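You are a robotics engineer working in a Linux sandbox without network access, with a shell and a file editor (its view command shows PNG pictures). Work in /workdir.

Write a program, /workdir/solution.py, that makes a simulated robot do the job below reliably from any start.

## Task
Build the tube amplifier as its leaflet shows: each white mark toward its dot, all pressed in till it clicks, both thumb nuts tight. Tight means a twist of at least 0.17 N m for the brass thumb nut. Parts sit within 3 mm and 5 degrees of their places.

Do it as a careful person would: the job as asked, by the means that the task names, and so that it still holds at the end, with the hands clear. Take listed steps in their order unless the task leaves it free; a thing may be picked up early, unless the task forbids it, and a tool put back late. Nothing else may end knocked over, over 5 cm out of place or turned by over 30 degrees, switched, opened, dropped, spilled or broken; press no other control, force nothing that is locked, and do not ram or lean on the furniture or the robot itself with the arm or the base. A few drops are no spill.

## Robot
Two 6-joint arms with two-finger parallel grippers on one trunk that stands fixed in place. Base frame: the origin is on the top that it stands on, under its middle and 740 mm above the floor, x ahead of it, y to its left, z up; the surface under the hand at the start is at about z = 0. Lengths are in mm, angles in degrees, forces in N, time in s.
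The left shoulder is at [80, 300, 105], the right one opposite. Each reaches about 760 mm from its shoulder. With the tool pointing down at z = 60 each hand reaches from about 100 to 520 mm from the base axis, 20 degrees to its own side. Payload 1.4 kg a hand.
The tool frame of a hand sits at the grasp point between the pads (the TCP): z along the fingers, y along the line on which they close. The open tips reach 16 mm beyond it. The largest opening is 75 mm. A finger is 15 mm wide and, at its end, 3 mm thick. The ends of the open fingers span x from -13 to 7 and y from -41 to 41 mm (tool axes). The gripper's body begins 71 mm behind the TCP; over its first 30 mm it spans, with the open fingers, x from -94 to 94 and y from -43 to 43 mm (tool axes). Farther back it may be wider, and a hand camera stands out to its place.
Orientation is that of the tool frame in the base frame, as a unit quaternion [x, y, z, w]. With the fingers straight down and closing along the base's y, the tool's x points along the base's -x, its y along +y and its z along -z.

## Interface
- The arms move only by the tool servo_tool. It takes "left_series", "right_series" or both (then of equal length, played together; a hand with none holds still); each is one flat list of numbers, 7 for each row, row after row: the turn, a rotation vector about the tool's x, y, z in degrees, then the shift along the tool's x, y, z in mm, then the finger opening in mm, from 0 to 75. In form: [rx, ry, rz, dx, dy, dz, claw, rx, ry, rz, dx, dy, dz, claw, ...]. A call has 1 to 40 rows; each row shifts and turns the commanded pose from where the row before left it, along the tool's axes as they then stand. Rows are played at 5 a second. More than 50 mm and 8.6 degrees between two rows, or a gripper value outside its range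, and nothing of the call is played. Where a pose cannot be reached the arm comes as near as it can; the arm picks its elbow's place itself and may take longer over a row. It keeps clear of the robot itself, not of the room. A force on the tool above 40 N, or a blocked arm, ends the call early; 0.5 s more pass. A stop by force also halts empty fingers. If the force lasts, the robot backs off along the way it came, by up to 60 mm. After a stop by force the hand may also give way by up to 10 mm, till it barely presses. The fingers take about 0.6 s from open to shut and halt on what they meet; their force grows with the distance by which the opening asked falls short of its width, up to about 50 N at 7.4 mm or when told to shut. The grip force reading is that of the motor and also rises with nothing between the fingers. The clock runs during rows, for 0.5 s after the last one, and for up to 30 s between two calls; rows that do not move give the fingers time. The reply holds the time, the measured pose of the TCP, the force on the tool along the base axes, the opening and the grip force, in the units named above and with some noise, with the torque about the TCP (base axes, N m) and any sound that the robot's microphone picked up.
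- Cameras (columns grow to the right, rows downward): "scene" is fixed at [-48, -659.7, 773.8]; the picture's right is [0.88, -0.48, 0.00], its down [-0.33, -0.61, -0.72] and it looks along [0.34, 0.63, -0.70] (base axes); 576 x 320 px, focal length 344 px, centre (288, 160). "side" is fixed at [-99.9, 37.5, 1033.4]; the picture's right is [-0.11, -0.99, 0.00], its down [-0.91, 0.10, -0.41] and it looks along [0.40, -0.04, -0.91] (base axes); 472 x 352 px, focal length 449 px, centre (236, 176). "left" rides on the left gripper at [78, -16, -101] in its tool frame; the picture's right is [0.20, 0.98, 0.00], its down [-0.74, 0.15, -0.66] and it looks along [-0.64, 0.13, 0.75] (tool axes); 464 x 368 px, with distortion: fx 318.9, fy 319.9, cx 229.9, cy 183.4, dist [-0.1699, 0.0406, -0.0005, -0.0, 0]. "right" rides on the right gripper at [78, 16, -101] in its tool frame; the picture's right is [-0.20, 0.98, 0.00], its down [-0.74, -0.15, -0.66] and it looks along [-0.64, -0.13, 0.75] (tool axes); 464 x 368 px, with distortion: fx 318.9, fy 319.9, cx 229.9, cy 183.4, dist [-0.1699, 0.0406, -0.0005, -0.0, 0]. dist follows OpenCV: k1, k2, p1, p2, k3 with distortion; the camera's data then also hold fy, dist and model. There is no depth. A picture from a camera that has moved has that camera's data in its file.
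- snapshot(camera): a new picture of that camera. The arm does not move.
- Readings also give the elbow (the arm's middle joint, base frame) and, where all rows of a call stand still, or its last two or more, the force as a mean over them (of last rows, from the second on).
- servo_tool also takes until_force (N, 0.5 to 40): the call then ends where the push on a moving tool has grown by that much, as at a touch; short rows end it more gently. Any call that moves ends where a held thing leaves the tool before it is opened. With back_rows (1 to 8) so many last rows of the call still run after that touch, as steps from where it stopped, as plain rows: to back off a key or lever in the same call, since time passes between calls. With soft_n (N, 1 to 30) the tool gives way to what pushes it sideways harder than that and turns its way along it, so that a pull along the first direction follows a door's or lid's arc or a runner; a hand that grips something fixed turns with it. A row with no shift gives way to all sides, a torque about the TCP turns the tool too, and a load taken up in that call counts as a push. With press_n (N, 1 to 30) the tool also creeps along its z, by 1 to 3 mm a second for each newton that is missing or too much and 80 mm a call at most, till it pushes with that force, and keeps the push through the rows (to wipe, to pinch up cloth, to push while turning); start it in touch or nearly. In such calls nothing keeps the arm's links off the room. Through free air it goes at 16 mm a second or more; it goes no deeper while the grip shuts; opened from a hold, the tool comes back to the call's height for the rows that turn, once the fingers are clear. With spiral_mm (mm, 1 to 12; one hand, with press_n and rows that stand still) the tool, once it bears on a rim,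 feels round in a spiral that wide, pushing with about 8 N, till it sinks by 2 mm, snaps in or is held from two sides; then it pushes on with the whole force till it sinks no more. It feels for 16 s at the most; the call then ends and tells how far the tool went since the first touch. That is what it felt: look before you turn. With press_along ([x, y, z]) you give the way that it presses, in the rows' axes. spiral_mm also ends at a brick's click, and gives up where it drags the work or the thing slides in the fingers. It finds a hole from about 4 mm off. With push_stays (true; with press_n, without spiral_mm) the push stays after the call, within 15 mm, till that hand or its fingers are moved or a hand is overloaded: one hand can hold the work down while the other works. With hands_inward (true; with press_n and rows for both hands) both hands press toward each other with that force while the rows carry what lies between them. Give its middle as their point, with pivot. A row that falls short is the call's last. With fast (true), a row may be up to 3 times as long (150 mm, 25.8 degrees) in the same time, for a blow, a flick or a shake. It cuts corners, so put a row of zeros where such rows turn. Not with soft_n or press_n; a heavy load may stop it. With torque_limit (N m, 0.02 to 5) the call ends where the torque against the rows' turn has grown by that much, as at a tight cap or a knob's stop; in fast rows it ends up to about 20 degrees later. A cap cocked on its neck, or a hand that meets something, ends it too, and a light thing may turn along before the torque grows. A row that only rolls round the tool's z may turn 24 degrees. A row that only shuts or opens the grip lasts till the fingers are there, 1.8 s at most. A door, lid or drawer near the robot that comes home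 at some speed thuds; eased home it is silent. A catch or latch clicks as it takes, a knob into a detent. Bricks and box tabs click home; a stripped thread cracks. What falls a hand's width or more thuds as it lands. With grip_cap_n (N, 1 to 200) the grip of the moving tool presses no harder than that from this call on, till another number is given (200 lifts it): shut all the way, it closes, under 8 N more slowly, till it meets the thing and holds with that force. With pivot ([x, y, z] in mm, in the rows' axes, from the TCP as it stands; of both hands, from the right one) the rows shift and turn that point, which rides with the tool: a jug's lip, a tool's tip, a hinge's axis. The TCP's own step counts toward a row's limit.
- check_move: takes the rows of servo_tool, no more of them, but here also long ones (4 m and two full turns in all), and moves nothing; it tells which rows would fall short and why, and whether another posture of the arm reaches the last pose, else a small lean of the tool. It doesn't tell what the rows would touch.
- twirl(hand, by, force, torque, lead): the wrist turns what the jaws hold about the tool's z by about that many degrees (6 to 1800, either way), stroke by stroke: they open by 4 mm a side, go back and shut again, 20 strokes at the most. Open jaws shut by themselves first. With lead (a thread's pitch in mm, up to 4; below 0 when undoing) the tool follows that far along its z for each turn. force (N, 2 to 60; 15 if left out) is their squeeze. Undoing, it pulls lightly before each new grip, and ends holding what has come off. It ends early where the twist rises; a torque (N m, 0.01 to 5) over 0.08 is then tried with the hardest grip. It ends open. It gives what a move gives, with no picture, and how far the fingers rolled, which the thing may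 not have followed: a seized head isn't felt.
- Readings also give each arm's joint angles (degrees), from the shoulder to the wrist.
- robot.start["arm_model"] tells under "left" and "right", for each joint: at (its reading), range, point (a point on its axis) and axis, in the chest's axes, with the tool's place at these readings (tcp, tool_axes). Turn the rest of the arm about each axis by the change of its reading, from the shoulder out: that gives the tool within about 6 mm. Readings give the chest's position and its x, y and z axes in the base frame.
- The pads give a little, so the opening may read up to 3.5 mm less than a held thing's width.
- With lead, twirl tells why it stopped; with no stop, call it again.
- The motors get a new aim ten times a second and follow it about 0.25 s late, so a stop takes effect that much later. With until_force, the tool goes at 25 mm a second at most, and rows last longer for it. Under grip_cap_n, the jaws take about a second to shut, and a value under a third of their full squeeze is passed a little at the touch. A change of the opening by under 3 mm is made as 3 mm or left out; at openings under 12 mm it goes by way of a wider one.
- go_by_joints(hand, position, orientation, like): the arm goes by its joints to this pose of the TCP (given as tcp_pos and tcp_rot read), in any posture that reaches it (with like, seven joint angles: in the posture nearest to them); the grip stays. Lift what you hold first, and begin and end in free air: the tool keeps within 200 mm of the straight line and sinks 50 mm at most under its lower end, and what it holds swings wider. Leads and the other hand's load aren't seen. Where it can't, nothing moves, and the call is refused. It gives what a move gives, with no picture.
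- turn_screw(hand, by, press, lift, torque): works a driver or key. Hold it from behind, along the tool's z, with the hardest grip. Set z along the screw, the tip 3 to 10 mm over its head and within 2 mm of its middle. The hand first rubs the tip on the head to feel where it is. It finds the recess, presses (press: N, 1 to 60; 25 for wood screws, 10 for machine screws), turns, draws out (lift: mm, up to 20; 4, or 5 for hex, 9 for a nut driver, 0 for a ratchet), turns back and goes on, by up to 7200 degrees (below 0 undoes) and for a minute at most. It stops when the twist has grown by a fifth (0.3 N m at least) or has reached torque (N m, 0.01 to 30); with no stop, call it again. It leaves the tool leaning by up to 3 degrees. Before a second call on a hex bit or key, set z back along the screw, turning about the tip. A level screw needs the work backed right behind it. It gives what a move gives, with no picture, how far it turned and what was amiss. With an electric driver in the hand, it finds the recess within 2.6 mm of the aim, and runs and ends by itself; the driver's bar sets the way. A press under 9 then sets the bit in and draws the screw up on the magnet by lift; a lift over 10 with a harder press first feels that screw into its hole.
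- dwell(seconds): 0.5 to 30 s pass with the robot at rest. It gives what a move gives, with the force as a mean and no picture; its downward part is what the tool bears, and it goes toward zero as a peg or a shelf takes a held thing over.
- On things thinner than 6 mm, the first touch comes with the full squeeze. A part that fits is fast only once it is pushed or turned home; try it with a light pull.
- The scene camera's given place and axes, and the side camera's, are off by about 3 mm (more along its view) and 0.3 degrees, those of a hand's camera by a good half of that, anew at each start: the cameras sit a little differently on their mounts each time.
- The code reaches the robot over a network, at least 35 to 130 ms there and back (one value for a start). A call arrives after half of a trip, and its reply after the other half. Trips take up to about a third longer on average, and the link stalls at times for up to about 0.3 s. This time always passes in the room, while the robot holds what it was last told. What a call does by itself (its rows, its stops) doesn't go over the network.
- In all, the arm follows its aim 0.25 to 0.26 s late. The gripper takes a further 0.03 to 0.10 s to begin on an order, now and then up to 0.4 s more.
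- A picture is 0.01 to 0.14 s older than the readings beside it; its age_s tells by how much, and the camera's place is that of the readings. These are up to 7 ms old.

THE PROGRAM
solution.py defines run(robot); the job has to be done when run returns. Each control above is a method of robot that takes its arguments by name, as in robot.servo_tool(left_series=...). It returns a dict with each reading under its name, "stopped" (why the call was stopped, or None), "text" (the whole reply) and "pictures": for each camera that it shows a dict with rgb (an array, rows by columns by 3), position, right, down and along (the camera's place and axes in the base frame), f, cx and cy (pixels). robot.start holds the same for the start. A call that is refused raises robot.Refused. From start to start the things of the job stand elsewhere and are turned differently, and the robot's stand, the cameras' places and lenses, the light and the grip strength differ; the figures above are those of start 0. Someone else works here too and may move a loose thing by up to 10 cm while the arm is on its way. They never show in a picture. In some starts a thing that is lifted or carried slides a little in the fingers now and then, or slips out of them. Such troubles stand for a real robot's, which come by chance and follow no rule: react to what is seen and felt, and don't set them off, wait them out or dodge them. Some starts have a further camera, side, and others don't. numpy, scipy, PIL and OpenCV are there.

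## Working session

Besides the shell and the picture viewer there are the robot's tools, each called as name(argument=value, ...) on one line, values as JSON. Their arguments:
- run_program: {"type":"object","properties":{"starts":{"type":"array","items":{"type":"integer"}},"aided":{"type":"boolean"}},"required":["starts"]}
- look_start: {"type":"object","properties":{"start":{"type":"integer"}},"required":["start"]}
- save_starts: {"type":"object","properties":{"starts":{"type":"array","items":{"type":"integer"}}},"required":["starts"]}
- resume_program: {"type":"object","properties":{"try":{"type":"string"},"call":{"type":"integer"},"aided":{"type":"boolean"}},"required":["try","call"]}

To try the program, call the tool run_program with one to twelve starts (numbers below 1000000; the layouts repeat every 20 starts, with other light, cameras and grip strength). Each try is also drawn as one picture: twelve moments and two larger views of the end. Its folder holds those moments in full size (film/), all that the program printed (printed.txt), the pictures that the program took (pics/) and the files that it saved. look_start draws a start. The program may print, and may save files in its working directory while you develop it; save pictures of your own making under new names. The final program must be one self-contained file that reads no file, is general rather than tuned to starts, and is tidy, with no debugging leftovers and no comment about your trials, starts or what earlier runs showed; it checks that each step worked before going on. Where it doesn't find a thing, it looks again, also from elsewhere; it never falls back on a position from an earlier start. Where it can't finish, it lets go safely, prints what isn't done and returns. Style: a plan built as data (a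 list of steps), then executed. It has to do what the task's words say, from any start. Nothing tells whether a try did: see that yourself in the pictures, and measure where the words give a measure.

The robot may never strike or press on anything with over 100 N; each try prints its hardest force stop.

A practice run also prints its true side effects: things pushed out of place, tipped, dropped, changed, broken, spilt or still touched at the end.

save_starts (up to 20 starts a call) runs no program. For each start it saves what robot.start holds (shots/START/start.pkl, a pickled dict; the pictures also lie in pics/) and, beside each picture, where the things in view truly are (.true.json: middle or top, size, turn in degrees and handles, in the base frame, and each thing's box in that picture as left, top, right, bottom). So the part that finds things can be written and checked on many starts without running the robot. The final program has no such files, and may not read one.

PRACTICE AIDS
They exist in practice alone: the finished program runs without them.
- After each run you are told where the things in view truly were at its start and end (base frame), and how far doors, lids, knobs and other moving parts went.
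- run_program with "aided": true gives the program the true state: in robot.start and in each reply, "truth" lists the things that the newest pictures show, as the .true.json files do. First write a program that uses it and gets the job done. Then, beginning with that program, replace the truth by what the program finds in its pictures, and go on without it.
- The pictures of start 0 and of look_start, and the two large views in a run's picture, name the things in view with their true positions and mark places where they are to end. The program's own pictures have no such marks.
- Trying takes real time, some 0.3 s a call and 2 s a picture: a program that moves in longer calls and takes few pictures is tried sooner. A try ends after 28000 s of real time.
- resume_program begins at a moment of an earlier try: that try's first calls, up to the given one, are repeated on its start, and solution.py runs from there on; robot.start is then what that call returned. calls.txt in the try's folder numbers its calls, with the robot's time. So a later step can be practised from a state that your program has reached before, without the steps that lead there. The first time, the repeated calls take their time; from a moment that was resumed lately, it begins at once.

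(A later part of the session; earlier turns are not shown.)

```bash
cd /workdir; cat src/c_view.py src/d_chassis.py src/e_parts.py
```

```text
# ---------------------------------------------------------------- pictures and outlines

def picture_pose(picture):
    axes = np.array([picture["right"], picture["down"], picture["along"]]).T
    return frame(picture["position"], Rotation.from_matrix(axes).as_matrix())


# A finger's corners in the tool's frame: x, distance outward from its pad, z.
FINGER = np.array([(7, 0, 16), (7, 3, 16), (-3, 0, 16), (-3, 3, 16), (7, 0, -20), (7, 10, -20),
                   (-38, 0, -20), (-38, 10, -20), (7, 17, -40), (-58, 17, -40), (-58, 0, -40),
                   (7, 0, -68), (7, 29, -68), (-92, 0, -68), (-92, 36, -62)], float)
RAIL_Z = -68.0


class View:
    """One picture with its camera."""

    def __init__(self, picture):
        self.rgb = np.asarray(picture["rgb"])
        self.image = cv2.GaussianBlur(self.rgb.astype(np.float32), (0, 0), 0.8)
        self.focal = np.array([picture["f"], picture.get("fy", picture["f"])])
        self.centre = np.array([picture["cx"], picture["cy"]])
        self.dist = np.array(picture.get("dist", np.zeros(5)), float)
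        self.pose = picture_pose(picture)
        self.hand = self.joints = self.opening = self.reading = self.mount = None
        self.memory = {}

    @property
    def eye(self):
        return self.pose[:3, 3]

    @property
    def tool(self):
        return self.pose @ inverse(self.mount)

    def bend(self, flat):
        k1, k2, p1, p2, k3 = self.dist
        x, y = flat[..., 0], flat[..., 1]
        r2 = x * x + y * y
        skew = np.stack([2 * p1 * x * y + p2 * (r2 + 2 * x * x),
                         p1 * (r2 + 2 * y * y) + 2 * p2 * x * y], -1)
        return (1 + r2 * (k1 + r2 * (k2 + r2 * k3)))[..., None], skew

    def pixels(self, points, pose=None):
        pose = self.pose if pose is None else pose
        local = (np.asarray(points, float) - pose[:3, 3]) @ pose[:3, :3]
        flat = np.clip(local[..., :2] / np.maximum(local[..., 2:], 1.0), -1.6, 1.6)
        scale, skew = self.bend(flat)
        return (flat * scale + skew) * self.focal + self.centre

    def rays(self, pixels):
        """Lines of sight in the camera's frame."""
        flat = bent = (np.asarray(pixels, float) - self.centre) / self.focal
        for _ in range(10):
            scale, skew = self.bend(flat)
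            flat = (bent - skew) / scale
        return np.concatenate([flat, np.ones_like(flat[..., :1])], -1)

    def at_height(self, pixels, height):
        rays = self.rays(pixels) @ self.pose[:3, :3].T
        return self.eye + rays * (height - self.eye[2]) / np.minimum(rays[..., 2:], -1e-3)

    def finger_mask(self):
        """Which pixels show something else than the hand itself."""
        mask = np.ones(self.rgb.shape[:2], np.uint8)
        solids = [np.array([(x, y, z) for x in (-94, 7) for y in np.linspace(-75, 75, 13)
                            for z in (RAIL_Z, -110)])]
        for side in (-1, 1):
            corners = (FINGER + [0, self.opening / 2, 0]) * [1, side, 1]
            solids += [corners[:8], corners[4:11], corners[[4, 6, 8, 9, 10, 11, 12, 13, 14]]]
        for solid in solids:
            hull = cv2.convexHull(np.round(self.pixels(solid, self.mount)).astype(np.int32))
            cv2.fillConvexPoly(mask, hull, 0)
        mask[[0, -1]] = mask[:, [0, -1]] = 0
        return cv2.erode(mask, np.ones((7, 7), np.uint8)) > 0

    def shows(self, pixels):
        return lookup(self.kept(View.finger_mask), pixels)

    def kept(self, function, *arguments):
        """What a function makes of this view, worked out only once."""
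        key = (function, *arguments)
        if key not in self.memory:
            self.memory[key] = function(self, *arguments)
        return self.memory[key]

    def colours(self, pixels):
        flat = np.asarray(pixels, np.float32).reshape(-1, pixels.shape[-2], 2)
        colours = cv2.remap(self.image, flat, None, cv2.INTER_CUBIC, borderMode=cv2.BORDER_REPLICATE)
        return colours.reshape(*pixels.shape[:-1], 3)

    def edges(self, points, tangents, reach, pose=None):
        """The nearest strong edge across each outline point: its pixel, normal and strength."""
        start = self.pixels(points, pose)
        along = self.pixels(points + 0.2 * tangents, pose) - start
        along /= np.linalg.norm(along, axis=1, keepdims=True) + 1e-9
        normal = along[:, ::-1] * [1, -1]
        steps = np.arange(-reach - 1.25, reach + 1.3, 0.25)
        line = start[:, None] + normal[:, None] * steps[:, None]
        profile = sum(self.colours(line + k * along[:, None]) for k in (-1.5, 0, 1.5)) / 3
        slope = np.linalg.norm(profile[:, 8:] - profile[:, :-8], axis=2)
        steps = steps[4:-4]
        peak = (slope[:, 1:-1] >= slope[:, :-2]) & (slope[:, 1:-1] >= slope[:, 2:])
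        merit = peak * slope[:, 1:-1] / (1 + (steps[1:-1] / (0.7 * reach)) ** 2)
        best = merit.argmax(1)
        rows = np.arange(len(best))
        level = profile[rows, best + 5].mean(1)
        strength = peak[rows, best] * slope[rows, best + 1] / (12 + 0.12 * level)
        return start + normal * steps[best + 1, None], normal, strength


def lookup(table, pixels):
    """A table's entries at pixels; those outside get its border's."""
    x = np.clip(np.rint(pixels[..., 0]), 0, table.shape[1] - 1).astype(int)
    y = np.clip(np.rint(pixels[..., 1]), 0, table.shape[0] - 1).astype(int)
    return table[y, x]


def arc(centre, radius, middle=0.0, half=180.0, spacing=3.0):
    """Points and tangents of a level arc."""
    count = max(4, int(np.radians(2 * half) * radius / spacing))
    turns = np.radians(middle + half * (2 * (np.arange(count) + 0.5) / count - 1))
    x, y, zero = np.cos(turns), np.sin(turns), np.zeros(count)
    return np.c_[centre[0] + radius * x, centre[1] + radius * y, centre[2] + zero, -y, x, zero]


def stroke(start, end, spacing=3.0):
    """Points and tangents of a straight line."""
    start, end = np.array(start, float), np.array(end, float)
    length = np.linalg.norm(end - start)
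    count = max(1, int(length / spacing))
    points = start + (end - start) * ((np.arange(count) + 0.5) / count)[:, None]
    return np.c_[points, np.tile((end - start) / length, (count, 1))]


def flanks(eye, centre, radius, low, high, spacing=3.0):
    """The two sides of an upright cylinder as the eye sees them."""
    toward = eye[:2] - centre[:2]
    half = np.degrees(np.arccos(min(1.0, radius / np.linalg.norm(toward))))
    sides = [np.r_[centre[:2], 0] + turn(UP * (bearing(toward) + s * half))[:, 0] * radius
             for s in (-1, 1)]
    return np.vstack([stroke(side + UP * low, side + UP * high, spacing) for side in sides])


def near_rim(eye, centre, radius, half=80.0, spacing=3.0):
    return arc(centre, radius, bearing(eye[:2] - centre[:2]), half, spacing)


def far_rim(eye, centre, radius, half=85.0, spacing=3.0):
    return arc(centre, radius, bearing(eye[:2] - centre[:2]) + 180, half, spacing)


def hidden(eye, points, pillars):
    """Which points lie behind upright cylinders (x, y, radius, low, high)."""
    covered = np.zeros(points.shape[:-1], bool)
    sight = points - eye
    square = (sight[..., :2] ** 2).sum(-1) + 1e-9
    for x, y, radius, low, high in pillars:
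        nearest = sight[..., :2] @ ([x, y] - eye[:2]) / square
        spread = nearest ** 2 - (np.sum(([x, y] - eye[:2]) ** 2) - radius ** 2) / square
        half = np.sqrt(np.maximum(spread, 0))
        enter, leave = np.maximum(nearest - half, 0), np.minimum(nearest + half, 1)
        first, last = eye[2] + sight[..., 2] * enter, eye[2] + sight[..., 2] * leave
        covered |= ((leave > enter) & (np.minimum(first, last) < high)
                    & (np.maximum(first, last) > low))
    return covered


@dataclass
class Fit:
    pose: np.ndarray
    support: float = 0.0
    count: int = 0
    weight: np.ndarray = None


def fit_outline(view, pose, outline, spread, reaches, pillars=(), spots=None, prior=None):
    """Moves a thing from pose till its outline lies on the picture's edges.

    outline(eye) gives points and tangents in the thing's frame. spread tells how far the thing
    may lie from the prior pose: six deviations, or a whitening matrix. spots pairs points of
    the thing with the pixels that may show them.
    """
    prior = pose if prior is None else prior
    whiten = np.diag(1 / np.asarray(spread, float)) if np.ndim(spread) == 1 else spread
    marks, blobs = spots if spots and len(spots[1]) else (np.zeros((0, 3)), np.zeros((1, 2)))
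    fit = Fit(pose)
    for reach in reaches:
        shape = outline(carry(inverse(fit.pose), view.eye))
        points = carry(fit.pose, shape[:, :3])
        seen = view.shows(view.pixels(points)) & ~hidden(view.eye, points, pillars)
        if seen.sum() < 8:
            return Fit(pose)
        found, normal, strength = view.edges(points[seen], shape[seen, 3:] @ fit.pose[:3, :3].T,
                                             reach)
        trust = np.clip(strength - 0.3, 0, 1)
        apart = np.linalg.norm(view.pixels(carry(fit.pose, marks))[:, None] - blobs, axis=2)
        close = apart.min(1) < 1.5 * reach
        model = np.vstack([shape[seen, :3], marks[close], marks[close]])
        found = np.vstack([found] + [blobs[apart.argmin(1)[close]]] * 2)
        normal = np.vstack([normal, np.repeat(np.eye(2), close.sum(), 0)])
        trust = np.r_[trust, np.full(2 * close.sum(), 10.0)]

        def misses(moved):
            return ((view.pixels(carry(moved, model)) - found) * normal).sum(1)

        steps = np.eye(6) * 0.01
        slopes = np.array([misses(nudged(fit.pose, step)) for step in steps]).T
        slopes = (slopes - misses(fit.pose)[:, None]) / 0.01
        for _ in range(5):
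            miss = misses(fit.pose)
            weights = trust / (1 + (miss / (0.25 * reach)) ** 2) / (0.4 + 0.2 * reach) ** 2
            fit.weight = slopes.T @ (slopes * weights[:, None])
            pull = slopes.T @ (weights * miss) + whiten.T @ whiten @ gap(prior, fit.pose)
            fit.pose = nudged(fit.pose, -np.linalg.solve(fit.weight + whiten.T @ whiten, pull))
        on_edge = (np.abs(misses(fit.pose)) < 1.0) & (trust > 0.2)
        fit.count = int(on_edge.sum())
        fit.support = float(on_edge.mean())
    return fit


def white_dots(view):
    """The pixels of small white spots on a reddish ground."""
    light = view.image.min(2)
    ground = cv2.morphologyEx(light, cv2.MORPH_OPEN,
                              cv2.getStructuringElement(cv2.MORPH_ELLIPSE, (25, 25)))
    ground = np.minimum(ground, cv2.medianBlur(light.astype(np.uint8), 31))
    peak = cv2.dilate(light, np.ones((5, 5), np.uint8))
    bright = (light > (peak + ground) / 2) & (peak > 1.5 * ground + 20)
    dots = []
    for x, y, w, h, area in cv2.connectedComponentsWithStats(bright.astype(np.uint8))[2][1:]:
        window = np.s_[y - 3:y + h + 3, x - 3:x + w + 3]
        if (not 8 <= area <= 450 or area < 0.58 * w * h or max(w, h) > 2.4 * min(w, h)
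                or min(x, y) < 3 or light[window].shape != (h + 6, w + 6)):
            continue
        patch = view.image[window]
        ring = np.r_[patch[0], patch[-1], patch[:, 0], patch[:, -1]]
        around, top = np.median(ring, 0), light[window].max()
        if (around[0] < 1.1 * around[1]
                or np.percentile(ring.min(1), 92) > 0.7 * around.min() + 0.3 * top):
            continue
        mass = np.clip((light[window] - around.min()) / (top - around.min()) * 2.5 - 0.75, 0, 1)
        rows, columns = np.mgrid[window]
        dots.append([(mass * columns).sum() / mass.sum(), (mass * rows).sum() / mass.sum()])
    return np.array(dots).reshape(-1, 2)


# ---------------------------------------------------------------- the chassis

# The kit's measures. The chassis' frame lies on its top at the middle socket, x to the rear.
MAT_Z, RACK_Z, DECK_Z = 9.0, 25.5, 60.2
DOTS = np.array([(32, 115, 0), (39, 40, 0), (39, -40, 0), (32, -115, 0), (-21, 65, 0), (-21, 0, 0),
                 (-21, -65, 0), (-42.5, 125, 0), (-42.5, -125, 0)], float)
SOCKETS = [(60, 115), (60, 40), (60, -40), (60, -115), (0, 65), (0, 0), (0, -65)]
COLLARS = [(-61.5, 56), (-61.5, 0), (-61.5, -56)]
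SHAFTS = [(-63.3, 125), (-63.3, -125)]
POSTS = [(0, 125), (0, -125)]
SOCKET_R, SOCKET_Z = 16.75, 14.6
FLANGE_R, FLANGE_Z, COLLAR_R, COLLAR_Z = 16.0, 6.75, 11.35, 18.85
SHAFT_R, SHAFT_Z = 2.8, 15.3
POST_R, POST_Z, STUD_R, STUD_Z = 6.9, 114.0, 3.0, 126.0


def chassis_outline(eye, covered=()):
    """The edges of the sockets, collars and posts; covered names those that hold a part."""
    shapes = []
    for socket in SOCKETS:
        shapes += [near_rim(eye, np.r_[socket, 0], SOCKET_R, 70),
                   flanks(eye, np.array(socket), SOCKET_R, 2, SOCKET_Z - 2)]
        if socket not in covered:
            shapes.append(far_rim(eye, np.r_[socket, SOCKET_Z], SOCKET_R))
    for collar in COLLARS:
        shapes.append(near_rim(eye, np.r_[collar, FLANGE_Z], FLANGE_R, 100))
        if collar not in covered:
            shapes.append(arc(np.r_[collar, COLLAR_Z], COLLAR_R))
    shapes += [flanks(eye, np.array(post), POST_R, 8, POST_Z - 5, 8) for post in POSTS]
    return np.vstack(shapes)


def chassis_guesses(view, dots):
    """Poses of the chassis that put three or more of its dots on dots in the picture."""
    flat = view.at_height(dots, DECK_Z)
    near = np.linalg.norm(flat - view.eye, axis=1) < 480
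    dots, seen, known = dots[near], flat[near, :2] @ [1, 1j], DOTS[:, :2] @ [1, 1j]
    matches = {}
    for i, j in itertools.combinations(range(len(seen)), 2):
        for a, b in itertools.permutations(range(len(known)), 2):
            factor = (seen[i] - seen[j]) / (known[a] - known[b])
            if abs(abs(factor) - 1) > 0.3 or abs(np.angle(factor, deg=True)) > 50:
                continue
            origin = seen[i] - factor * known[a]
            apart = np.abs((known * factor + origin)[:, None] - seen)
            pairs = tuple((k, apart[k].argmin()) for k in np.flatnonzero(apart.min(1) < 11))
            if len(pairs) >= 3:
                matches[pairs] = upright([origin.real, origin.imag, DECK_Z],
                                         np.angle(factor, deg=True))
    guesses = []
    for pairs in sorted(matches, key=len, reverse=True)[:25]:
        marks, blobs = (list(indices) for indices in zip(*pairs))

        def misses(step):
            moved = view.pixels(carry(nudged(matches[pairs], step), DOTS[marks]))
            return np.r_[(moved - dots[blobs]).ravel() / 0.5, step / [99, 99, 20, 4, 4, 99]]

        step = minimise(misses, np.zeros(6), 6, 1.0)
        pose = nudged(matches[pairs], step)
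        apart = np.linalg.norm(view.pixels(carry(pose, DOTS))[:, None] - dots, axis=2).min(1)
        if tilt_of(pose) < 12:
            guesses.append(((apart < 1.5).sum() - np.abs(misses(step)).sum() / 50, pose))
    return [pose for _, pose in sorted(guesses, key=lambda guess: -guess[0])[:3]]


def find_chassis(view, pillars=(), covered=()):
    """The chassis' pose as this view has it, with no earlier knowledge; or None."""
    dots = white_dots(view)
    fits = [fit_outline(view, pose, lambda eye: chassis_outline(eye, covered),
                        [30, 30, 20, 4, 4, 10], (5, 3, 2), pillars, (DOTS, dots))
            for pose in chassis_guesses(view, dots)]
    fits = [fit for fit in fits if fit.support > 0.55 and fit.count > 70]
    return max(fits, key=lambda fit: fit.count, default=None)


def track_chassis(view, pose, doubt=1.0, pillars=(), covered=()):
    """The chassis' pose as this view has it, near a known one; or None."""
    fit = fit_outline(view, pose, lambda eye: chassis_outline(eye, covered),
                      doubt * np.array([2, 2, 1.5, 0.4, 0.4, 0.5]), (8 * doubt ** 0.5, 5, 3, 2),
                      pillars, (DOTS, white_dots(view)))
    return fit if fit.support > 0.55 and fit.count > 30 else None


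def calibrate(arms, sightings):
    """Fits the arms' error models to views of the chassis.

    Gives the chassis' pose, and the hands of the views that agree with it.
    """
    size = len(Chain.SPREAD)
    first = sightings[0][0].pose @ sightings[0][1]

    def misses(values):
        chassis = upright([*values[-3:-1], DECK_Z], values[-1])
        errors = dict(zip(HANDS, values[:-3].reshape(2, size)))
        parts = [errors[hand] / Chain.SPREAD for hand in HANDS]
        for view, seen in sightings:
            arms[view.hand].place(view, errors[view.hand])
            parts.append(gap(view.pose, chassis @ inverse(seen)) / ([0.7] * 3 + [0.18] * 3))
        return np.concatenate(parts)

    start = np.r_[[*arms["left"].chain.errors, *arms["right"].chain.errors], first[:2, 3],
                  yaw_of(first)]
    values = minimise(misses, start)
    for hand, errors in zip(HANDS, values[:-3].reshape(2, size)):
        arms[hand].chain.errors = errors
    worst = np.abs(misses(values)[2 * size:]).reshape(-1, 6).max(1)
    return (upright([*values[-3:-1], DECK_Z], values[-1]),
            [view.hand for (view, _), miss in zip(sightings, worst) if miss < 5])


# ---------------------------------------------------------------- the parts

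@dataclass(frozen=True, eq=False)
class Kind:
    """A part's shape, from the middle of its body's bottom, turned as it sits on the chassis."""
    name: str
    radius: float
    height: float
    width: float                    # the grip's opening when it is held
    grip: float                     # the height at which it is held
    stands: float = MAT_Z           # the height at which it is laid out
    spigot: float = 0.0             # how far it goes on below its body
    sunk: float = 0.0               # up to what height it is hidden unless it is held
    square: bool = False
    length: float = 0.0             # of a flat bar, how far it runs along y to either side
    holes: tuple = ()               # y, radius
    walls: tuple = ()               # radius, low, high
    rims: tuple = ()                # radius, height: edges that show on the near side
    rings: tuple = ()               # radius, height: edges that show all round
    stripe: tuple = ()              # the white mark on its wall: x, low, high
    pointer: tuple = ()             # the white mark on its top: from x, to x, half width
    paints: tuple = ()              # colour, radius, height

    @property
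    def marked(self):
        return bool(self.stripe or self.pointer)

    def lifted(self):
        """The same kind with nothing of it hidden."""
        return replace(self, sunk=0.0)

    def plain(self):
        """The same kind in any colour, as glare or shade may make it."""
        return replace(self, paints=())

    @property
    def racked(self):
        return bool(self.spigot or self.sunk)

    def body(self, eye, spacing=3.0):
        axis = np.zeros(2)
        shapes = [flanks(eye, axis, *wall, 1.3 * spacing) for wall in self.walls]
        shapes += [near_rim(eye, UP * z, radius, 75, spacing) for radius, z in self.rims]
        shapes += [arc(UP * z, radius, spacing=spacing) for radius, z in self.rings]
        if self.square:
            shapes.append(box_edges(eye, self.width / 2 + 0.2, self.height, 1.3 * spacing))
        if self.length:
            corners = [(x * self.radius, y * self.length, self.height)
                       for x, y in ((1, 1), (-1, 1), (-1, -1), (1, -1), (1, 1))]
            shapes += [stroke(start, end, spacing * (2.5 if start[0] == end[0] else 1))
                       for start, end in zip(corners, corners[1:])]
            shapes += [arc((0, y, self.height), radius, spacing=spacing * radius / 6)
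                       for y, radius in self.holes]
        shape = np.vstack(shapes)
        return shape[shape[:, 2] >= self.sunk]

    def outline(self, eye):
        shapes = [self.body(eye)]
        if self.stripe and eye[0] < 2 * self.stripe[0] - 0.4 * abs(eye[1]):
            x, low, high = self.stripe
            shapes += [stroke((x, y, low + 1.5), (x, y, high - 1.5)) for y in (-2.2, 2.2)]
            shapes += [stroke((x, -1, z), (x, 1, z), 1.0) for z in (low, high)]
        if self.pointer:
            (start, end, half), z = self.pointer, self.height + 0.3
            shapes += [stroke((start + 1, y, z), (end - 1, y, z), 2.0) for y in (-half, half)]
            shapes += [stroke((x, -0.5, z), (x, 0.5, z)) for x in (start, end)]
        return np.vstack(shapes)

    def hull(self):
        """Points on its surface."""
        rings = [arc(UP * z, self.radius, spacing=8)[:, :3]
                 for z in np.linspace(0, self.height, int(self.height / 12) + 2)]
        return np.vstack(rings + [-UP * self.spigot])


def box_edges(eye, half, height, spacing, rounding=5.0):
    """The silhouette of a square box with rounded edges."""
    core = np.array([half, half, height / 2]) - rounding
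    shapes = []
    for first, second, along in (np.roll(np.eye(3), shift, 0) for shift in range(3)):
        for one, other in itertools.product((first, -first), (second, -second)):
            middle = UP * height / 2 + (one + other) * core
            facing = (eye - middle) @ one - rounding, (eye - middle) @ other - rounding
            if facing[0] * facing[1] < 0:
                middle += rounding * (abs(facing[1]) * one + abs(facing[0]) * other) / np.hypot(*facing)
                shapes.append(stroke(middle - along * core, middle + along * core, spacing))
    return np.vstack(shapes)


IN_RACK = dict(stands=RACK_Z, spigot=13.5)
TRANSFORMER = Kind("transformer", 29.0, 58.7, 45.8, 37.0, **IN_RACK, square=True,
                   stripe=(-23.3, 5.4, 54.8), pointer=(-19.5, -4.0, 2.1),
                   paints=(("green", 21, 35), ("green", 12, 57)))
CAPACITOR = Kind("capacitor", 17.5, 62.6, 33.8, 39.0, **IN_RACK, walls=((17.35, 5, 56),),
                 rims=((16.4, 0.95),), rings=((13.2, 62.1),), stripe=(-18.25, 1.8, 60.7),
                 pointer=(-17.9, -4.2, 2.1),
                 paints=(("blue", 17, 20), ("blue", 17, 45), ("grey", 8, 62)))
POWER_TUBE = Kind("power tube", 16.3, 80.0, 28.8, 52.0, **IN_RACK,
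                  walls=((15.9, 3, 17), (14.9, 30, 62)),
                  rims=((15.9, 0.5), (12.25, 29.3), (12.25, 64.3), (11.1, 76.9)),
                  stripe=(-16.4, 1.1, 22.4), paints=(("red", 16, 8), ("red", 16, 17)))
RECTIFIER = Kind("rectifier tube", 16.3, 92.0, 28.8, 54.0, **IN_RACK,
                 walls=((15.9, 3, 17), (14.9, 30, 73)),
                 rims=((15.9, 0.5), (12.25, 29.3), (12.25, 76.3), (11.1, 88.9)),
                 stripe=(-16.4, 1.1, 22.4), paints=(("dark", 16, 8), ("dark", 16, 17)))
SMALL_TUBE = Kind("small tube", 10.5, 56.0, 19.3, 36.0, sunk=19.0, walls=((10.55, 9, 45),),
                  rims=((9.55, 6.8), (8.7, 11.5), (8.75, 45.6), (7.35, 53.8)), rings=((7.35, 53.8),),
                  paints=(("slate", 3, 34),))
SHIELD = Kind("shield", 13.9, 53.2, 26.9, 33.0, walls=((13.75, 4, 48),), rims=((14.05, 0.3),),
              rings=((12.07, 53.2), (6.73, 53.2)), paints=(("grey", 9.5, 53), ("dark", 2, 53)))
KNOB = Kind("knob", 15.0, 22.1, 25.1, 16.0, walls=((13.0, 8, 18),), rims=((15.0, 0),),
            rings=((11.9, 22.1),), pointer=(0.0, 13.6, 1.35), paints=(("black", 13, 10),))
NUT = Kind("thumb nut", 12.7, 15.2, 24.0, 13.5, rims=((12.65, 6.1),),
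           rings=((12.0, 15.2), (3.0, 15.2)), paints=(("brass", 8, 15.2),))
BAR = Kind("guard bar", 20.0, 5.0, 39.8, 2.5, stands=21.0, length=142.25,
           holes=((0, 8.8), (32.5, 8.8), (-32.5, 8.8), (65, 8.8), (-65, 8.8), (125, 3.8), (-125, 3.8)))
# How many the kit has of each, the most distinct first.
KIT = {BAR: 1, TRANSFORMER: 2, CAPACITOR: 2, POWER_TUBE: 2, RECTIFIER: 1, NUT: 2, KNOB: 2, SHIELD: 3,
       SMALL_TUBE: 3}
KINDS = tuple(KIT)


@dataclass(eq=False)
class Part:
    kind: Kind
    pose: np.ndarray
    merit: float = 0.0
    turned: bool = False            # whether its mark has been seen
    fitted: bool = False

    @property
    def place(self):
        return self.pose[:3, 3]

    @property
    def top(self):
        return self.place[2] + self.kind.height

    @property
    def pillar(self):
        return (*self.place[:2], self.kind.radius, self.place[2], self.top)
```

```bash
cd /workdir; cat src/e_search.py src/f_space.py src/g_bench.py
```

```text
# ---------------------------------------------------------------- finding parts in a picture

# Colours as ranges of hue, saturation and value.
PAINTS = {"green": ((70, 175), (0.17, 1), (0, 1)), "blue": ((200, 255), (0.33, 1), (0, 1)),
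          "red": ((-18, 18), (0.6, 1), (0, 1)), "brass": ((28, 60), (0.55, 1), (0, 1)),
          "black": ((-60, 300), (0, 1), (0, 0.18)), "dark": ((-60, 300), (0, 1), (0, 0.28)),
          "grey": ((-60, 300), (0, 0.36), (0, 1)), "slate": ((-60, 300), (0, 0.4), (0, 0.4))}


def paint_map(view, paint):
    hsv = cv2.cvtColor(view.image / 255, cv2.COLOR_RGB2HSV)
    hsv[..., 0] = (hsv[..., 0] + 60) % 360 - 60
    low, high = np.array(PAINTS[paint]).T
    return ((hsv >= low) & (hsv <= high)).all(2)


def edge_maps(view):
    """For eight directions, how clearly an edge runs that way near each pixel."""
    dx, dy = (cv2.Sobel(view.image, -1, *order) / 8 for order in ((1, 0), (0, 1)))
    level, maps = 1.5 + 0.03 * view.image.mean(2), []
    for angle in np.radians(np.arange(8) * 22.5):
        across = np.linalg.norm(dy * np.cos(angle) - dx * np.sin(angle), axis=2)
        along = np.linalg.norm(dx * np.cos(angle) + dy * np.sin(angle), axis=2)
        clear = np.clip((across - 1.2 * along) / level - 0.3, 0, 1)
        maps.append(cv2.dilate(clear.astype(np.float32), np.ones((3, 3), np.uint8)))
    return np.stack(maps, -1)


def facing(view, places, points):
    """Points, given for an eye toward -x, turned toward the camera at each of the places."""
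    away = (places - view.eye)[:, :2] @ [1, 1j]
    flat = (away / np.abs(away))[:, None] * (points[:, :2] @ [1, 1j])
    return places[:, None] + np.stack([flat.real, flat.imag, 0 * flat.real + points[:, 2]], -1)


def painted(view, kind, places):
    """At which of the places the kind's colours show."""
    fits = np.ones(len(places), bool)
    for paint, radius, height in kind.paints if len(places) else ():
        pixels = view.pixels(facing(view, places, arc(UP * height, radius, 180, 60, radius / 3)[:, :3]))
        seen = view.shows(pixels)
        fits &= (lookup(view.kept(paint_map, paint), pixels) & seen).sum(1) > 0.45 * seen.sum(1)
    return fits


def matches(view, points, onward, pillars=()):
    """How well each row of outline points, which runs toward onward, lies on edges."""
    pixels = view.pixels(points)
    ways = np.rint(np.angle((view.pixels(onward) - pixels) @ [1, 1j]) * 8 / np.pi).astype(int) % 8
    seen = view.shows(pixels) & ~hidden(view.eye, points, pillars)
    match = np.take_along_axis(lookup(view.kept(edge_maps), pixels), ways[..., None], -1)[..., 0]
    return (match * seen).sum(1) / (seen.sum(1) + 0.3 * (~seen).sum(1))


def likely_poses(view, kind, centre, reach, pillars, count):
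    """The upright poses on a centre's level at which the kind's body best matches the picture."""
    places = centre + grid((-reach, reach), (-reach, reach), (0, 0), spacing=2.5)
    places = places[view.shows(view.pixels(places + UP * kind.height / 2))]
    places = places[~hidden(view.eye, places + UP * 0.7 * kind.height, pillars)]
    places = places[painted(view, kind, places)]
    if not len(places):
        return []

    def rate(shape, spin=np.eye(3)):
        points, onward = (facing(view, places, (shape[:, :3] + step * shape[:, 3:]) @ spin.T)
                          for step in (0, 0.5))
        return matches(view, points, onward, pillars)

    if kind.holes:
        places = places[np.argsort(-rate(arc(UP * kind.height, kind.holes[0][1])))[:40]]
    found = []
    for yaw in range(180) if kind.length else range(0, 90, 9) if kind.square else [0]:
        spin = turn(UP * yaw)
        scores = rate(kind.body(spin.T @ [-180, 0, 200], 5.0), spin)
        found += [(scores[i], places[i], bearing(places[i] - view.eye) + yaw)
                  for i in np.argsort(-scores)[:300] if scores[i] > 0.4]
    poses = []
    for _, place, yaw in sorted(found, key=lambda entry: -entry[0]):
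        if len(poses) < count and all(np.linalg.norm(place - pose[:3, 3]) > 7 for pose in poses):
            poses.append(upright(place, yaw))
    return poses


def turn_to_mark(view, kind, pose, pillars=()):
    """The pose turned so that the white mark lies where the picture shows one; or None."""
    lines = []
    if kind.stripe:
        x, low, high = kind.stripe
        lines.append(np.linspace((x, 0, low + 3), (x, 0, high - 3), 8))
    if kind.pointer:
        start, end, _ = kind.pointer
        lines.append(np.linspace((start + 3, 0, kind.height), (end - 2, 0, kind.height), 5))
    best, found = 0.25, None
    for yaw in range(0, 360, 90 if kind.square else 3):
        turned = pose @ upright((0, 0, 0), yaw)
        front = carry(inverse(turned), view.eye)
        contrasts = []
        for line in lines:
            if line[0, 2] < kind.height and front[0] > 2 * line[0, 0] - 0.3 * abs(front[1]):
                continue
            points = carry(turned, [line + (0, aside, 0) for aside in (0, -4.5, 4.5)])
            pixels = view.pixels(points)
            white = view.colours(pixels).min(2) + 12
            seen = (view.shows(pixels) & ~hidden(view.eye, points, pillars)).all(0)
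            if seen.sum() >= 3:
                contrasts.append(np.percentile((1 - white[1:].max(0) / white[0])[seen], 30))
        if contrasts and max(contrasts) > best:
            best, found = max(contrasts), turned
    return found


def fit_part(view, kind, pose, spread, pillars=(), start=None):
    """The part near this pose, as the picture has it: first its body, then its mark."""
    fit = fit_outline(view, pose if start is None else start, kind.body, spread, (5, 4, 3, 2), pillars,
                      prior=pose)
    turned = turn_to_mark(view, kind, fit.pose, pillars) if kind.marked else None
    if turned is not None:
        prior = pose @ upright((0, 0, 0), yaw_of(inverse(pose) @ turned))
        fit = fit_outline(view, turned, kind.outline, spread, (3, 2), pillars, prior=prior)
    whole = len(kind.body(carry(inverse(fit.pose), view.eye)))
    merit = fit.support * min(1.0, fit.count / (0.6 * whole)) - 0.1 * (kind.marked and turned is None)
    return Part(kind, fit.pose, merit, turned is not None)


def search(view, kind, centre, reach, pillars=(), count=6):
    """The parts of a kind that show near a centre, the surest first."""
    parts = [fit_part(view, kind, pose, [4, 4, 1.5, 0.3, 0.3, 6], pillars)
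             for pose in likely_poses(view, kind, centre, reach, pillars, count)]
    return apart(part for part in parts if part.merit > 0.55 and painted(view, kind, part.place[None])[0])


def share_in_view(view, part, pillars):
    """How much of a part's outline the view can show."""
    points = carry(part.pose, part.kind.body(carry(inverse(part.pose), view.eye))[:, :3])
    return (view.shows(view.pixels(points)) & ~hidden(view.eye, points, pillars)).mean()


def apart(parts):
    """The surest of the parts, so that no two stand in one place."""
    kept = []
    for part in sorted(parts, key=lambda part: -part.merit):
        if all(np.linalg.norm((part.place - other.place)[:2]) > 0.7 * (part.kind.radius + other.kind.radius)
               for other in kept):
            kept.append(part)
    return kept


# ---------------------------------------------------------------- room to move

def grid(*spans, spacing=10.0):
    """The points of a box that is given by its spans."""
    ticks = [np.linspace(low, high, int(np.ceil((high - low) / spacing)) + 1) for low, high in spans]
    return np.stack(np.meshgrid(*ticks), -1).reshape(-1, len(spans))


@functools.lru_cache(maxsize=64)
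def hand_points(arm, opening):
    """Points on the outside of a hand, in its tool frame."""
    points = [grid((-94, 7), (-50, 50), (-63, -63)), grid((-94, 7), (-43, 43), (-100, -100), spacing=20),
              grid((7, 64), (-25, 25), (-85, -85)), arm.lens[:3, 3] + grid(*[(-16, 16)] * 3)]
    for z in np.linspace(16, -62, 12):
        back = np.interp(z, [-62, 16], [-90, -3])
        thickness = np.interp(z, [-62, -40, -20, 0, 16], [35, 20, 12, 6, 3])
        points += [grid((back, 7), (y, y), (z, z), spacing=8)
                   for side in (-1, 1) for y in side * (opening / 2 + np.array([0, thickness]))]
    return np.vstack(points)


def block(pose, top, radius=0.0, half=(0.0, 0.0)):
    """An upright obstacle: a rectangle, grown by a radius, from the floor to its top."""
    return (*pose[:2, 3], *pose[:2, 0], *half, radius, top)


def clearance(points, blocks):
    """How near the points come to the blocks; below zero within one."""
    x, y, cosine, sine, half_x, half_y, radius, top = np.array(blocks).T[:, :, None]
    x, y = points[:, 0] - x, points[:, 1] - y
    aside = np.hypot(np.maximum(np.abs(x * cosine + y * sine) - half_x, 0),
                     np.maximum(np.abs(y * cosine - x * sine) - half_y, 0)) - radius
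    above = points[:, 2] - top
    outside = np.hypot(np.maximum(aside, 0), np.maximum(above, 0))
    return float(np.where(outside > 0, outside, np.minimum(np.maximum(aside, above), above / 4)).min())


def within_reach(arm, places, yaw, lean):
    """At the first of the places that the arm reaches well, the pose that leans least; or None."""
    poses = (tool_pose(place, yaw, more) for place in places for more in np.arange(lean, 60, 3))
    return next((pose for pose in poses if arm.chain.reaches(pose, 5.0)), None)


def stations(arm, start, goal):
    """Poses by way of which a hand may get from start to goal."""
    found = []
    for pose, back, rise in itertools.product((start, goal), (0, 50, 110), (0, 35, 70, 110, 150)):
        place = pose[:3, 3] + UP * rise - turn(UP * yaw_of(pose))[:, 0] * back
        if (back or rise) and place[2] < 275:
            found.append(within_reach(arm, [place], yaw_of(pose), lean_of(pose)))
    for y, z in itertools.product(np.arange(-100, 301, 100) * arm.side, (170, 240)):
        place = np.array([250.0, y, z])
        found.append(within_reach(arm, [place], bearing(place - arm.base) / 2, 12))
    return [pose for pose in found if pose is not None]


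def route(arm, goal, points, blocks):
    """The poses of a short way to the goal on which the points keep clear of the blocks."""
    start = arm.pose
    least = min(4.0, *(clearance(carry(pose, points), blocks) - 1.5 for pose in (start, goal)))
    nodes = [start, goal] + stations(arm, start, goal)
    places = np.array([carry(node, [(0, 0, 0), (80, 0, -100)]).ravel() for node in nodes])
    costs = np.linalg.norm(places[:, None] - places, axis=2) + 15.0

    def hazard(first, second):
        total = 0.0
        for pose in between(first, second, 12.0, 5.0)[::-1]:
            carried = carry(pose, points)
            room = clearance(carried, blocks)
            far = np.linalg.norm(gap(start, pose)) > 25
            if room < least or far and not arm.chain.reaches(pose, 1.5):
                return np.inf
            total += 0.5 * max(0.0, 25.0 - room) ** 2 + 0.5 * max(0.0, 75.0 - carried[:, 2].min())
        return total

    checked = set()
    while True:
        lengths, previous = dijkstra(costs, indices=0, return_predecessors=True)
        if not np.isfinite(lengths[1]):
            raise Trouble("the %s hand finds no free way" % arm.name)
        way = [1]
        while way[0]:
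            way.insert(0, previous[way[0]])
        legs = [leg for leg in zip(way, way[1:]) if leg not in checked]
        if not legs:
            return [nodes[index] for index in way[1:]]
        for first, second in legs:
            costs[first, second] += hazard(nodes[first], nodes[second])
        checked.update(legs)


# ---------------------------------------------------------------- what is on the bench

# Places in the chassis' frame (y to the arm's own side), yaws and leans of calibrating looks.
CALIBRATING_LOOKS = [((-95, 20, 110), 0, 10), ((-55, 10, 105), -50, 14), ((-30, 20, 110), 20, 20),
                     ((-115, 100, 90), -30, 4), ((-125, 200, 130), -45, 10),
                     ((-60, 245, 110), -65, 18)]
# Places in the chassis' frame at which the arms look for parts.
SURVEY_SPOTS = [(-30, 340), (-50, 260), (-140, 220), (-150, 40)]
# The heights on which a part that has been moved may stand.
LEVELS = (0.0, MAT_Z, RACK_Z)


class Bench:
    """The arms, and what is known of the chassis and the parts."""

    def __init__(self, robot):
        self.link = Link(robot)
        self.arms = {hand: Arm(self.link, hand) for hand in HANDS}
        self.chassis, self.parts = None, []
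        # The parts as they were first seen in their racks, and those that have since gone astray.
        self.racked, self.missed = [], []
        self.doubted = False

    def on_chassis(self, x, y, z=0.0):
        return self.chassis @ upright((x, y, z))

    def from_chassis(self, place):
        return carry(inverse(self.chassis), place)

    def standing(self, *ignored):
        held = [arm.part for arm in self.arms.values()]
        return [part for part in self.parts if part not in ignored and part not in held]

    def loose(self, kind):
        return [part for part in self.parts if part.kind is kind and not part.fitted]

    def beneath(self, pose):
        return [part for part in self.standing()
                if np.linalg.norm((part.place - pose[:3, 3])[:2]) < 12]

    def lacking(self, kind):
        return KIT[kind] - sum(part.kind is kind for part in self.parts)

    def things(self, *ignored):
        """The chassis, the stand behind it and the parts, as obstacles."""
        spot = self.on_chassis
        blocks = [block(spot(-2, 0), DECK_Z + 4, half=(97, 173)),
                  block(spot(400, 0), 500, half=(210, 2000))]
        for places, radius, top in ((SOCKETS, SOCKET_R, SOCKET_Z), (COLLARS, COLLAR_R, COLLAR_Z),
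                                    (SHAFTS, SHAFT_R, SHAFT_Z), (POSTS, POST_R, POST_Z),
                                    (POSTS, STUD_R, STUD_Z)):
            blocks += [block(spot(*place), DECK_Z + top, radius) for place in places]
        return blocks + [block(part.pose, part.top, part.kind.radius, (0, part.kind.length))
                         for part in self.standing(*ignored)]

    def racks(self):
        holes = self.from_chassis(np.reshape([part.place for part in self.racked], (-1, 3)))
        sides = [holes[holes[:, 1] * side > 0, :2] for side in (-1, 1)]
        return [block(self.on_chassis(*(side.min(0) + side.max(0)) / 2), RACK_Z,
                      half=np.ptp(side, axis=0) / 2 + 31) for side in sides if len(side)]

    def blocks(self, *ignored):
        """All that a hand has to keep clear of on its way, also the parts not found yet."""
        floor = max([MAT_Z] + [kind.stands + kind.height + 5 for kind in filter(self.lacking, KINDS)])
        return self.things(*ignored) + self.racks() + [block(np.eye(4), floor, half=(2000, 2000))]

    def pillars(self, *ignored):
        """All that may hide something."""
        solids = [((0, y), 92, 0, DECK_Z - 2) for y in (-78, -26, 26, 78)]
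        solids += [((x, y), 30, 0, DECK_Z - 2) for x in (-64, 60) for y in (-140, 140)]
        solids += [(post, POST_R - 1, DECK_Z, DECK_Z + POST_Z) for post in POSTS]
        return ([(*self.on_chassis(*place)[:2, 3], *size) for place, *size in solids]
                + [part.pillar for part in self.standing(*ignored)])

    def travel(self, arm, goal, *ignored):
        """Takes a hand, with what it holds, to a pose by a free way."""
        if goal is None:
            raise Trouble("a place is out of the %s arm's reach" % arm.name)
        points = hand_points(arm, round(max(arm.opening, arm.claw)))
        if arm.part:
            points = np.vstack([points, carry(arm.hold, arm.part.kind.hull())])
        arm.move(*route(arm, goal, points, self.blocks(*ignored)), rest=1)
        if arm.lag > 15:
            say('NOTE astray', arm.name, gap(arm.reading, arm.aim), arm.read('contact_force'))
            if np.linalg.norm(arm.read("contact_force")) > 14:
                raise Stopped("something is in the %s hand's way" % arm.name)
            arm.aim = arm.reading
            arm.move(goal, rest=1)

    def draw_back(self, arm, rise):
        """Lifts a hand, leaning it more where it has to, or by less where it can't."""
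        pose = arm.pose
        places = [pose[:3, 3] + UP * rise * share for share in (1.0, 0.7, 0.4)]
        up = within_reach(arm, places, yaw_of(pose), lean_of(pose))
        arm.move(shifted(pose, UP * 10) if up is None else up, step=8, rest=1)

    def park(self, arm):
        if not arm.parked and self.chassis is not None:
            self.travel(arm, within_reach(arm, [arm.rest], 0, 12))

    def give_room(self, arm):
        for other in self.arms.values():
            if other is not arm:
                self.park(other)

    def arm_at(self, place):
        return self.arms["left" if self.from_chassis(place)[1] > 0 else "right"]

    def outlook(self, arm, point, heading, distance):
        """A free pose from which the camera sees a point, from about this heading and distance."""
        blocks, points, choices = self.blocks(), hand_points(arm, arm.OPEN), []
        for aside, lean, further, lower in itertools.product(
                range(-90, 91, 15), range(0, 33, 8), (-30, 0, 30, 60, 100), (-8, 0, 7)):
            sight = turn([0, lower - 25, 0]) @ [0, 0.08 * arm.side, 1] * (distance + further)
            pose = tool_pose((0, 0, 0), heading + aside, lean)
            pose = shifted(pose, point - carry(pose, arm.lens[:3, 3] + sight))
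            cost = abs(aside) + abs(further) / 2 + lean / 2 + 3 * abs(lower)
            choices.append((cost, len(choices), pose))
        return next((pose for _, _, pose in sorted(choices) if arm.chain.reaches(pose, 4.0)
                     and clearance(carry(pose, points), blocks) > 18), None)

    def looks(self, arm, points, aside=0.0):
        """Views of those points that an arm can find a place to look at."""
        self.give_room(arm)
        for point in points:
            pose = self.outlook(arm, point, yaw_of(self.chassis) + aside, 250)
            if pose is not None:
                arm.claw = arm.OPEN
                self.travel(arm, pose)
                yield arm.look()

    def first_sight(self, arm):
        """Looks round from high up till the chassis shows."""
        for y, yaw in ((50, -10), (150, -25), (-40, 0), (220, 0), (100, 15)):
            pose = within_reach(arm, [(245, arm.side * y, 220)], arm.side * yaw, 12)
            if pose is not None:
                arm.move(pose, rest=1)
                view = arm.look()
                fit = find_chassis(view)
                if fit:
                    return view, inverse(view.pose) @ fit.pose
        raise Trouble("the chassis is not to be seen")

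    def calibrate(self):
        """Finds the chassis, and learns from it how each arm's readings err."""
        for arm in self.arms.values():
            if self.chassis is None:
                way = (within_reach(arm, [place], 0, lean)
                       for place, lean in ((arm.pose[:3, 3] + (-25, 0, 50), 8), (arm.rest, 12)))
                arm.move(*(pose for pose in way if pose is not None))
            self.park(arm)
        sightings = []
        for arm in self.arms.values():
            sightings.append(self.first_sight(arm))
            for (x, y, z), yaw, lean in CALIBRATING_LOOKS:
                self.chassis, _ = calibrate(self.arms, sightings)
                pose = within_reach(arm, [self.on_chassis(x, arm.side * y, z)[:3, 3]],
                                    yaw_of(self.chassis) + arm.side * yaw, lean)
                if pose is None:
                    continue
                self.travel(arm, pose)
                view = arm.look()
                fit = find_chassis(view) or track_chassis(view, self.chassis, 3.0)
                if fit:
                    sightings.append((view, inverse(view.pose) @ fit.pose))
            self.park(arm)
        self.chassis, agreeing = calibrate(self.arms, sightings)
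        say(self.chassis[:3, 3], yaw_of(self.chassis), agreeing, *[a.chain.errors for a in self.arms.values()])
        if min(map(agreeing.count, HANDS)) < 4:
            raise Trouble("the views of the chassis do not agree")

    def follow_chassis(self):
        """Looks for the chassis anew, and takes it and all that is fitted to be where it shows."""
        for arm in self.arms.values():
            for view in self.looks(arm, [self.on_chassis(-30, 20 * arm.side)[:3, 3]]):
                fit = track_chassis(view, self.chassis, 2.0, self.pillars()) or find_chassis(view)
                if fit:
                    moved = upright([*fit.pose[:2, 3], DECK_Z], yaw_of(fit.pose))
                    say('NOTE chassis', gap(self.chassis, moved))
                    for part in self.parts:
                        if part.fitted:
                            part.pose = moved @ inverse(self.chassis) @ part.pose
                    self.chassis = moved
                    return

    def is_free(self, part):
        """Whether a part could stand here, given all else that is known."""
        return clearance(part.place[None] + UP * 12, self.things(part)) > 0.6 * part.kind.radius

    def take_stock(self, views, kind, levels, near=None):
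        """Adds the parts of a kind that are lacking, as far as these views show them."""
        found, reach = [], 240 if near is None else 130
        for level in levels:
            seen = []
            for view in views:
                centre = view.at_height(view.centre * [1, 0.65], level) if near is None else near
                seen += filter(self.is_free,
                               search(view, kind, np.r_[centre[:2], level], reach, self.pillars()))
            for part in apart(seen):
                merit = sum(other.merit - 0.45 for other in seen if
                            np.linalg.norm(other.place - part.place) < (7 if len(levels) == 1 else 4))
                found.append(replace(part, merit=merit - 0.1 * (level != kind.stands)))
        self.parts += [part for part in apart(found) if part.merit > 0.2][:self.lacking(kind)]

    def survey(self, asides=(0, -35, 30)):
        """Looks over the mat, from one side after the other, while any part is lacking."""
        for aside in asides:
            if not any(map(self.lacking, KINDS)):
                break
            views = []
            for arm in self.arms.values():
                spots = [self.on_chassis(x, arm.side * y, -30)[:3, 3] for x, y in SURVEY_SPOTS]
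                views += self.looks(arm, spots, arm.side * aside)
            for kind in filter(self.lacking, KINDS):
                self.take_stock(views, kind, {kind.stands, *LEVELS} if aside else [kind.stands])
            say('NOTE survey', aside, [kind.name for kind in filter(self.lacking, KINDS)])
        self.racked = self.racked or [replace(part) for part in self.parts if part.kind.racked]

    def miss(self, part):
        """Notes that a part is not where it was."""
        self.parts.remove(part)
        self.missed.append(part)

    def gather(self):
        """Looks for the parts that have gone astray: round where they were, then everywhere."""
        while self.missed:
            part, views = self.missed[-1], []
            for shift, aside in (((0, 0), 25), ((-50, 0), -25), ((30, 60), 0), ((30, -60), 0)):
                if self.lacking(part.kind):
                    point = np.r_[part.place[:2] + shift, RACK_Z]
                    views += self.looks(self.arm_at(part.place), [point], aside)
                    if len(views) > 1:
                        self.take_stock(views, part.kind, {part.kind.stands, *LEVELS}, part.place)
            say('NOTE gathered', part.kind.name, part.place, self.lacking(part.kind), self.parts[-1].place)
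            self.missed.pop()
            if not self.missed:
                self.survey()
```

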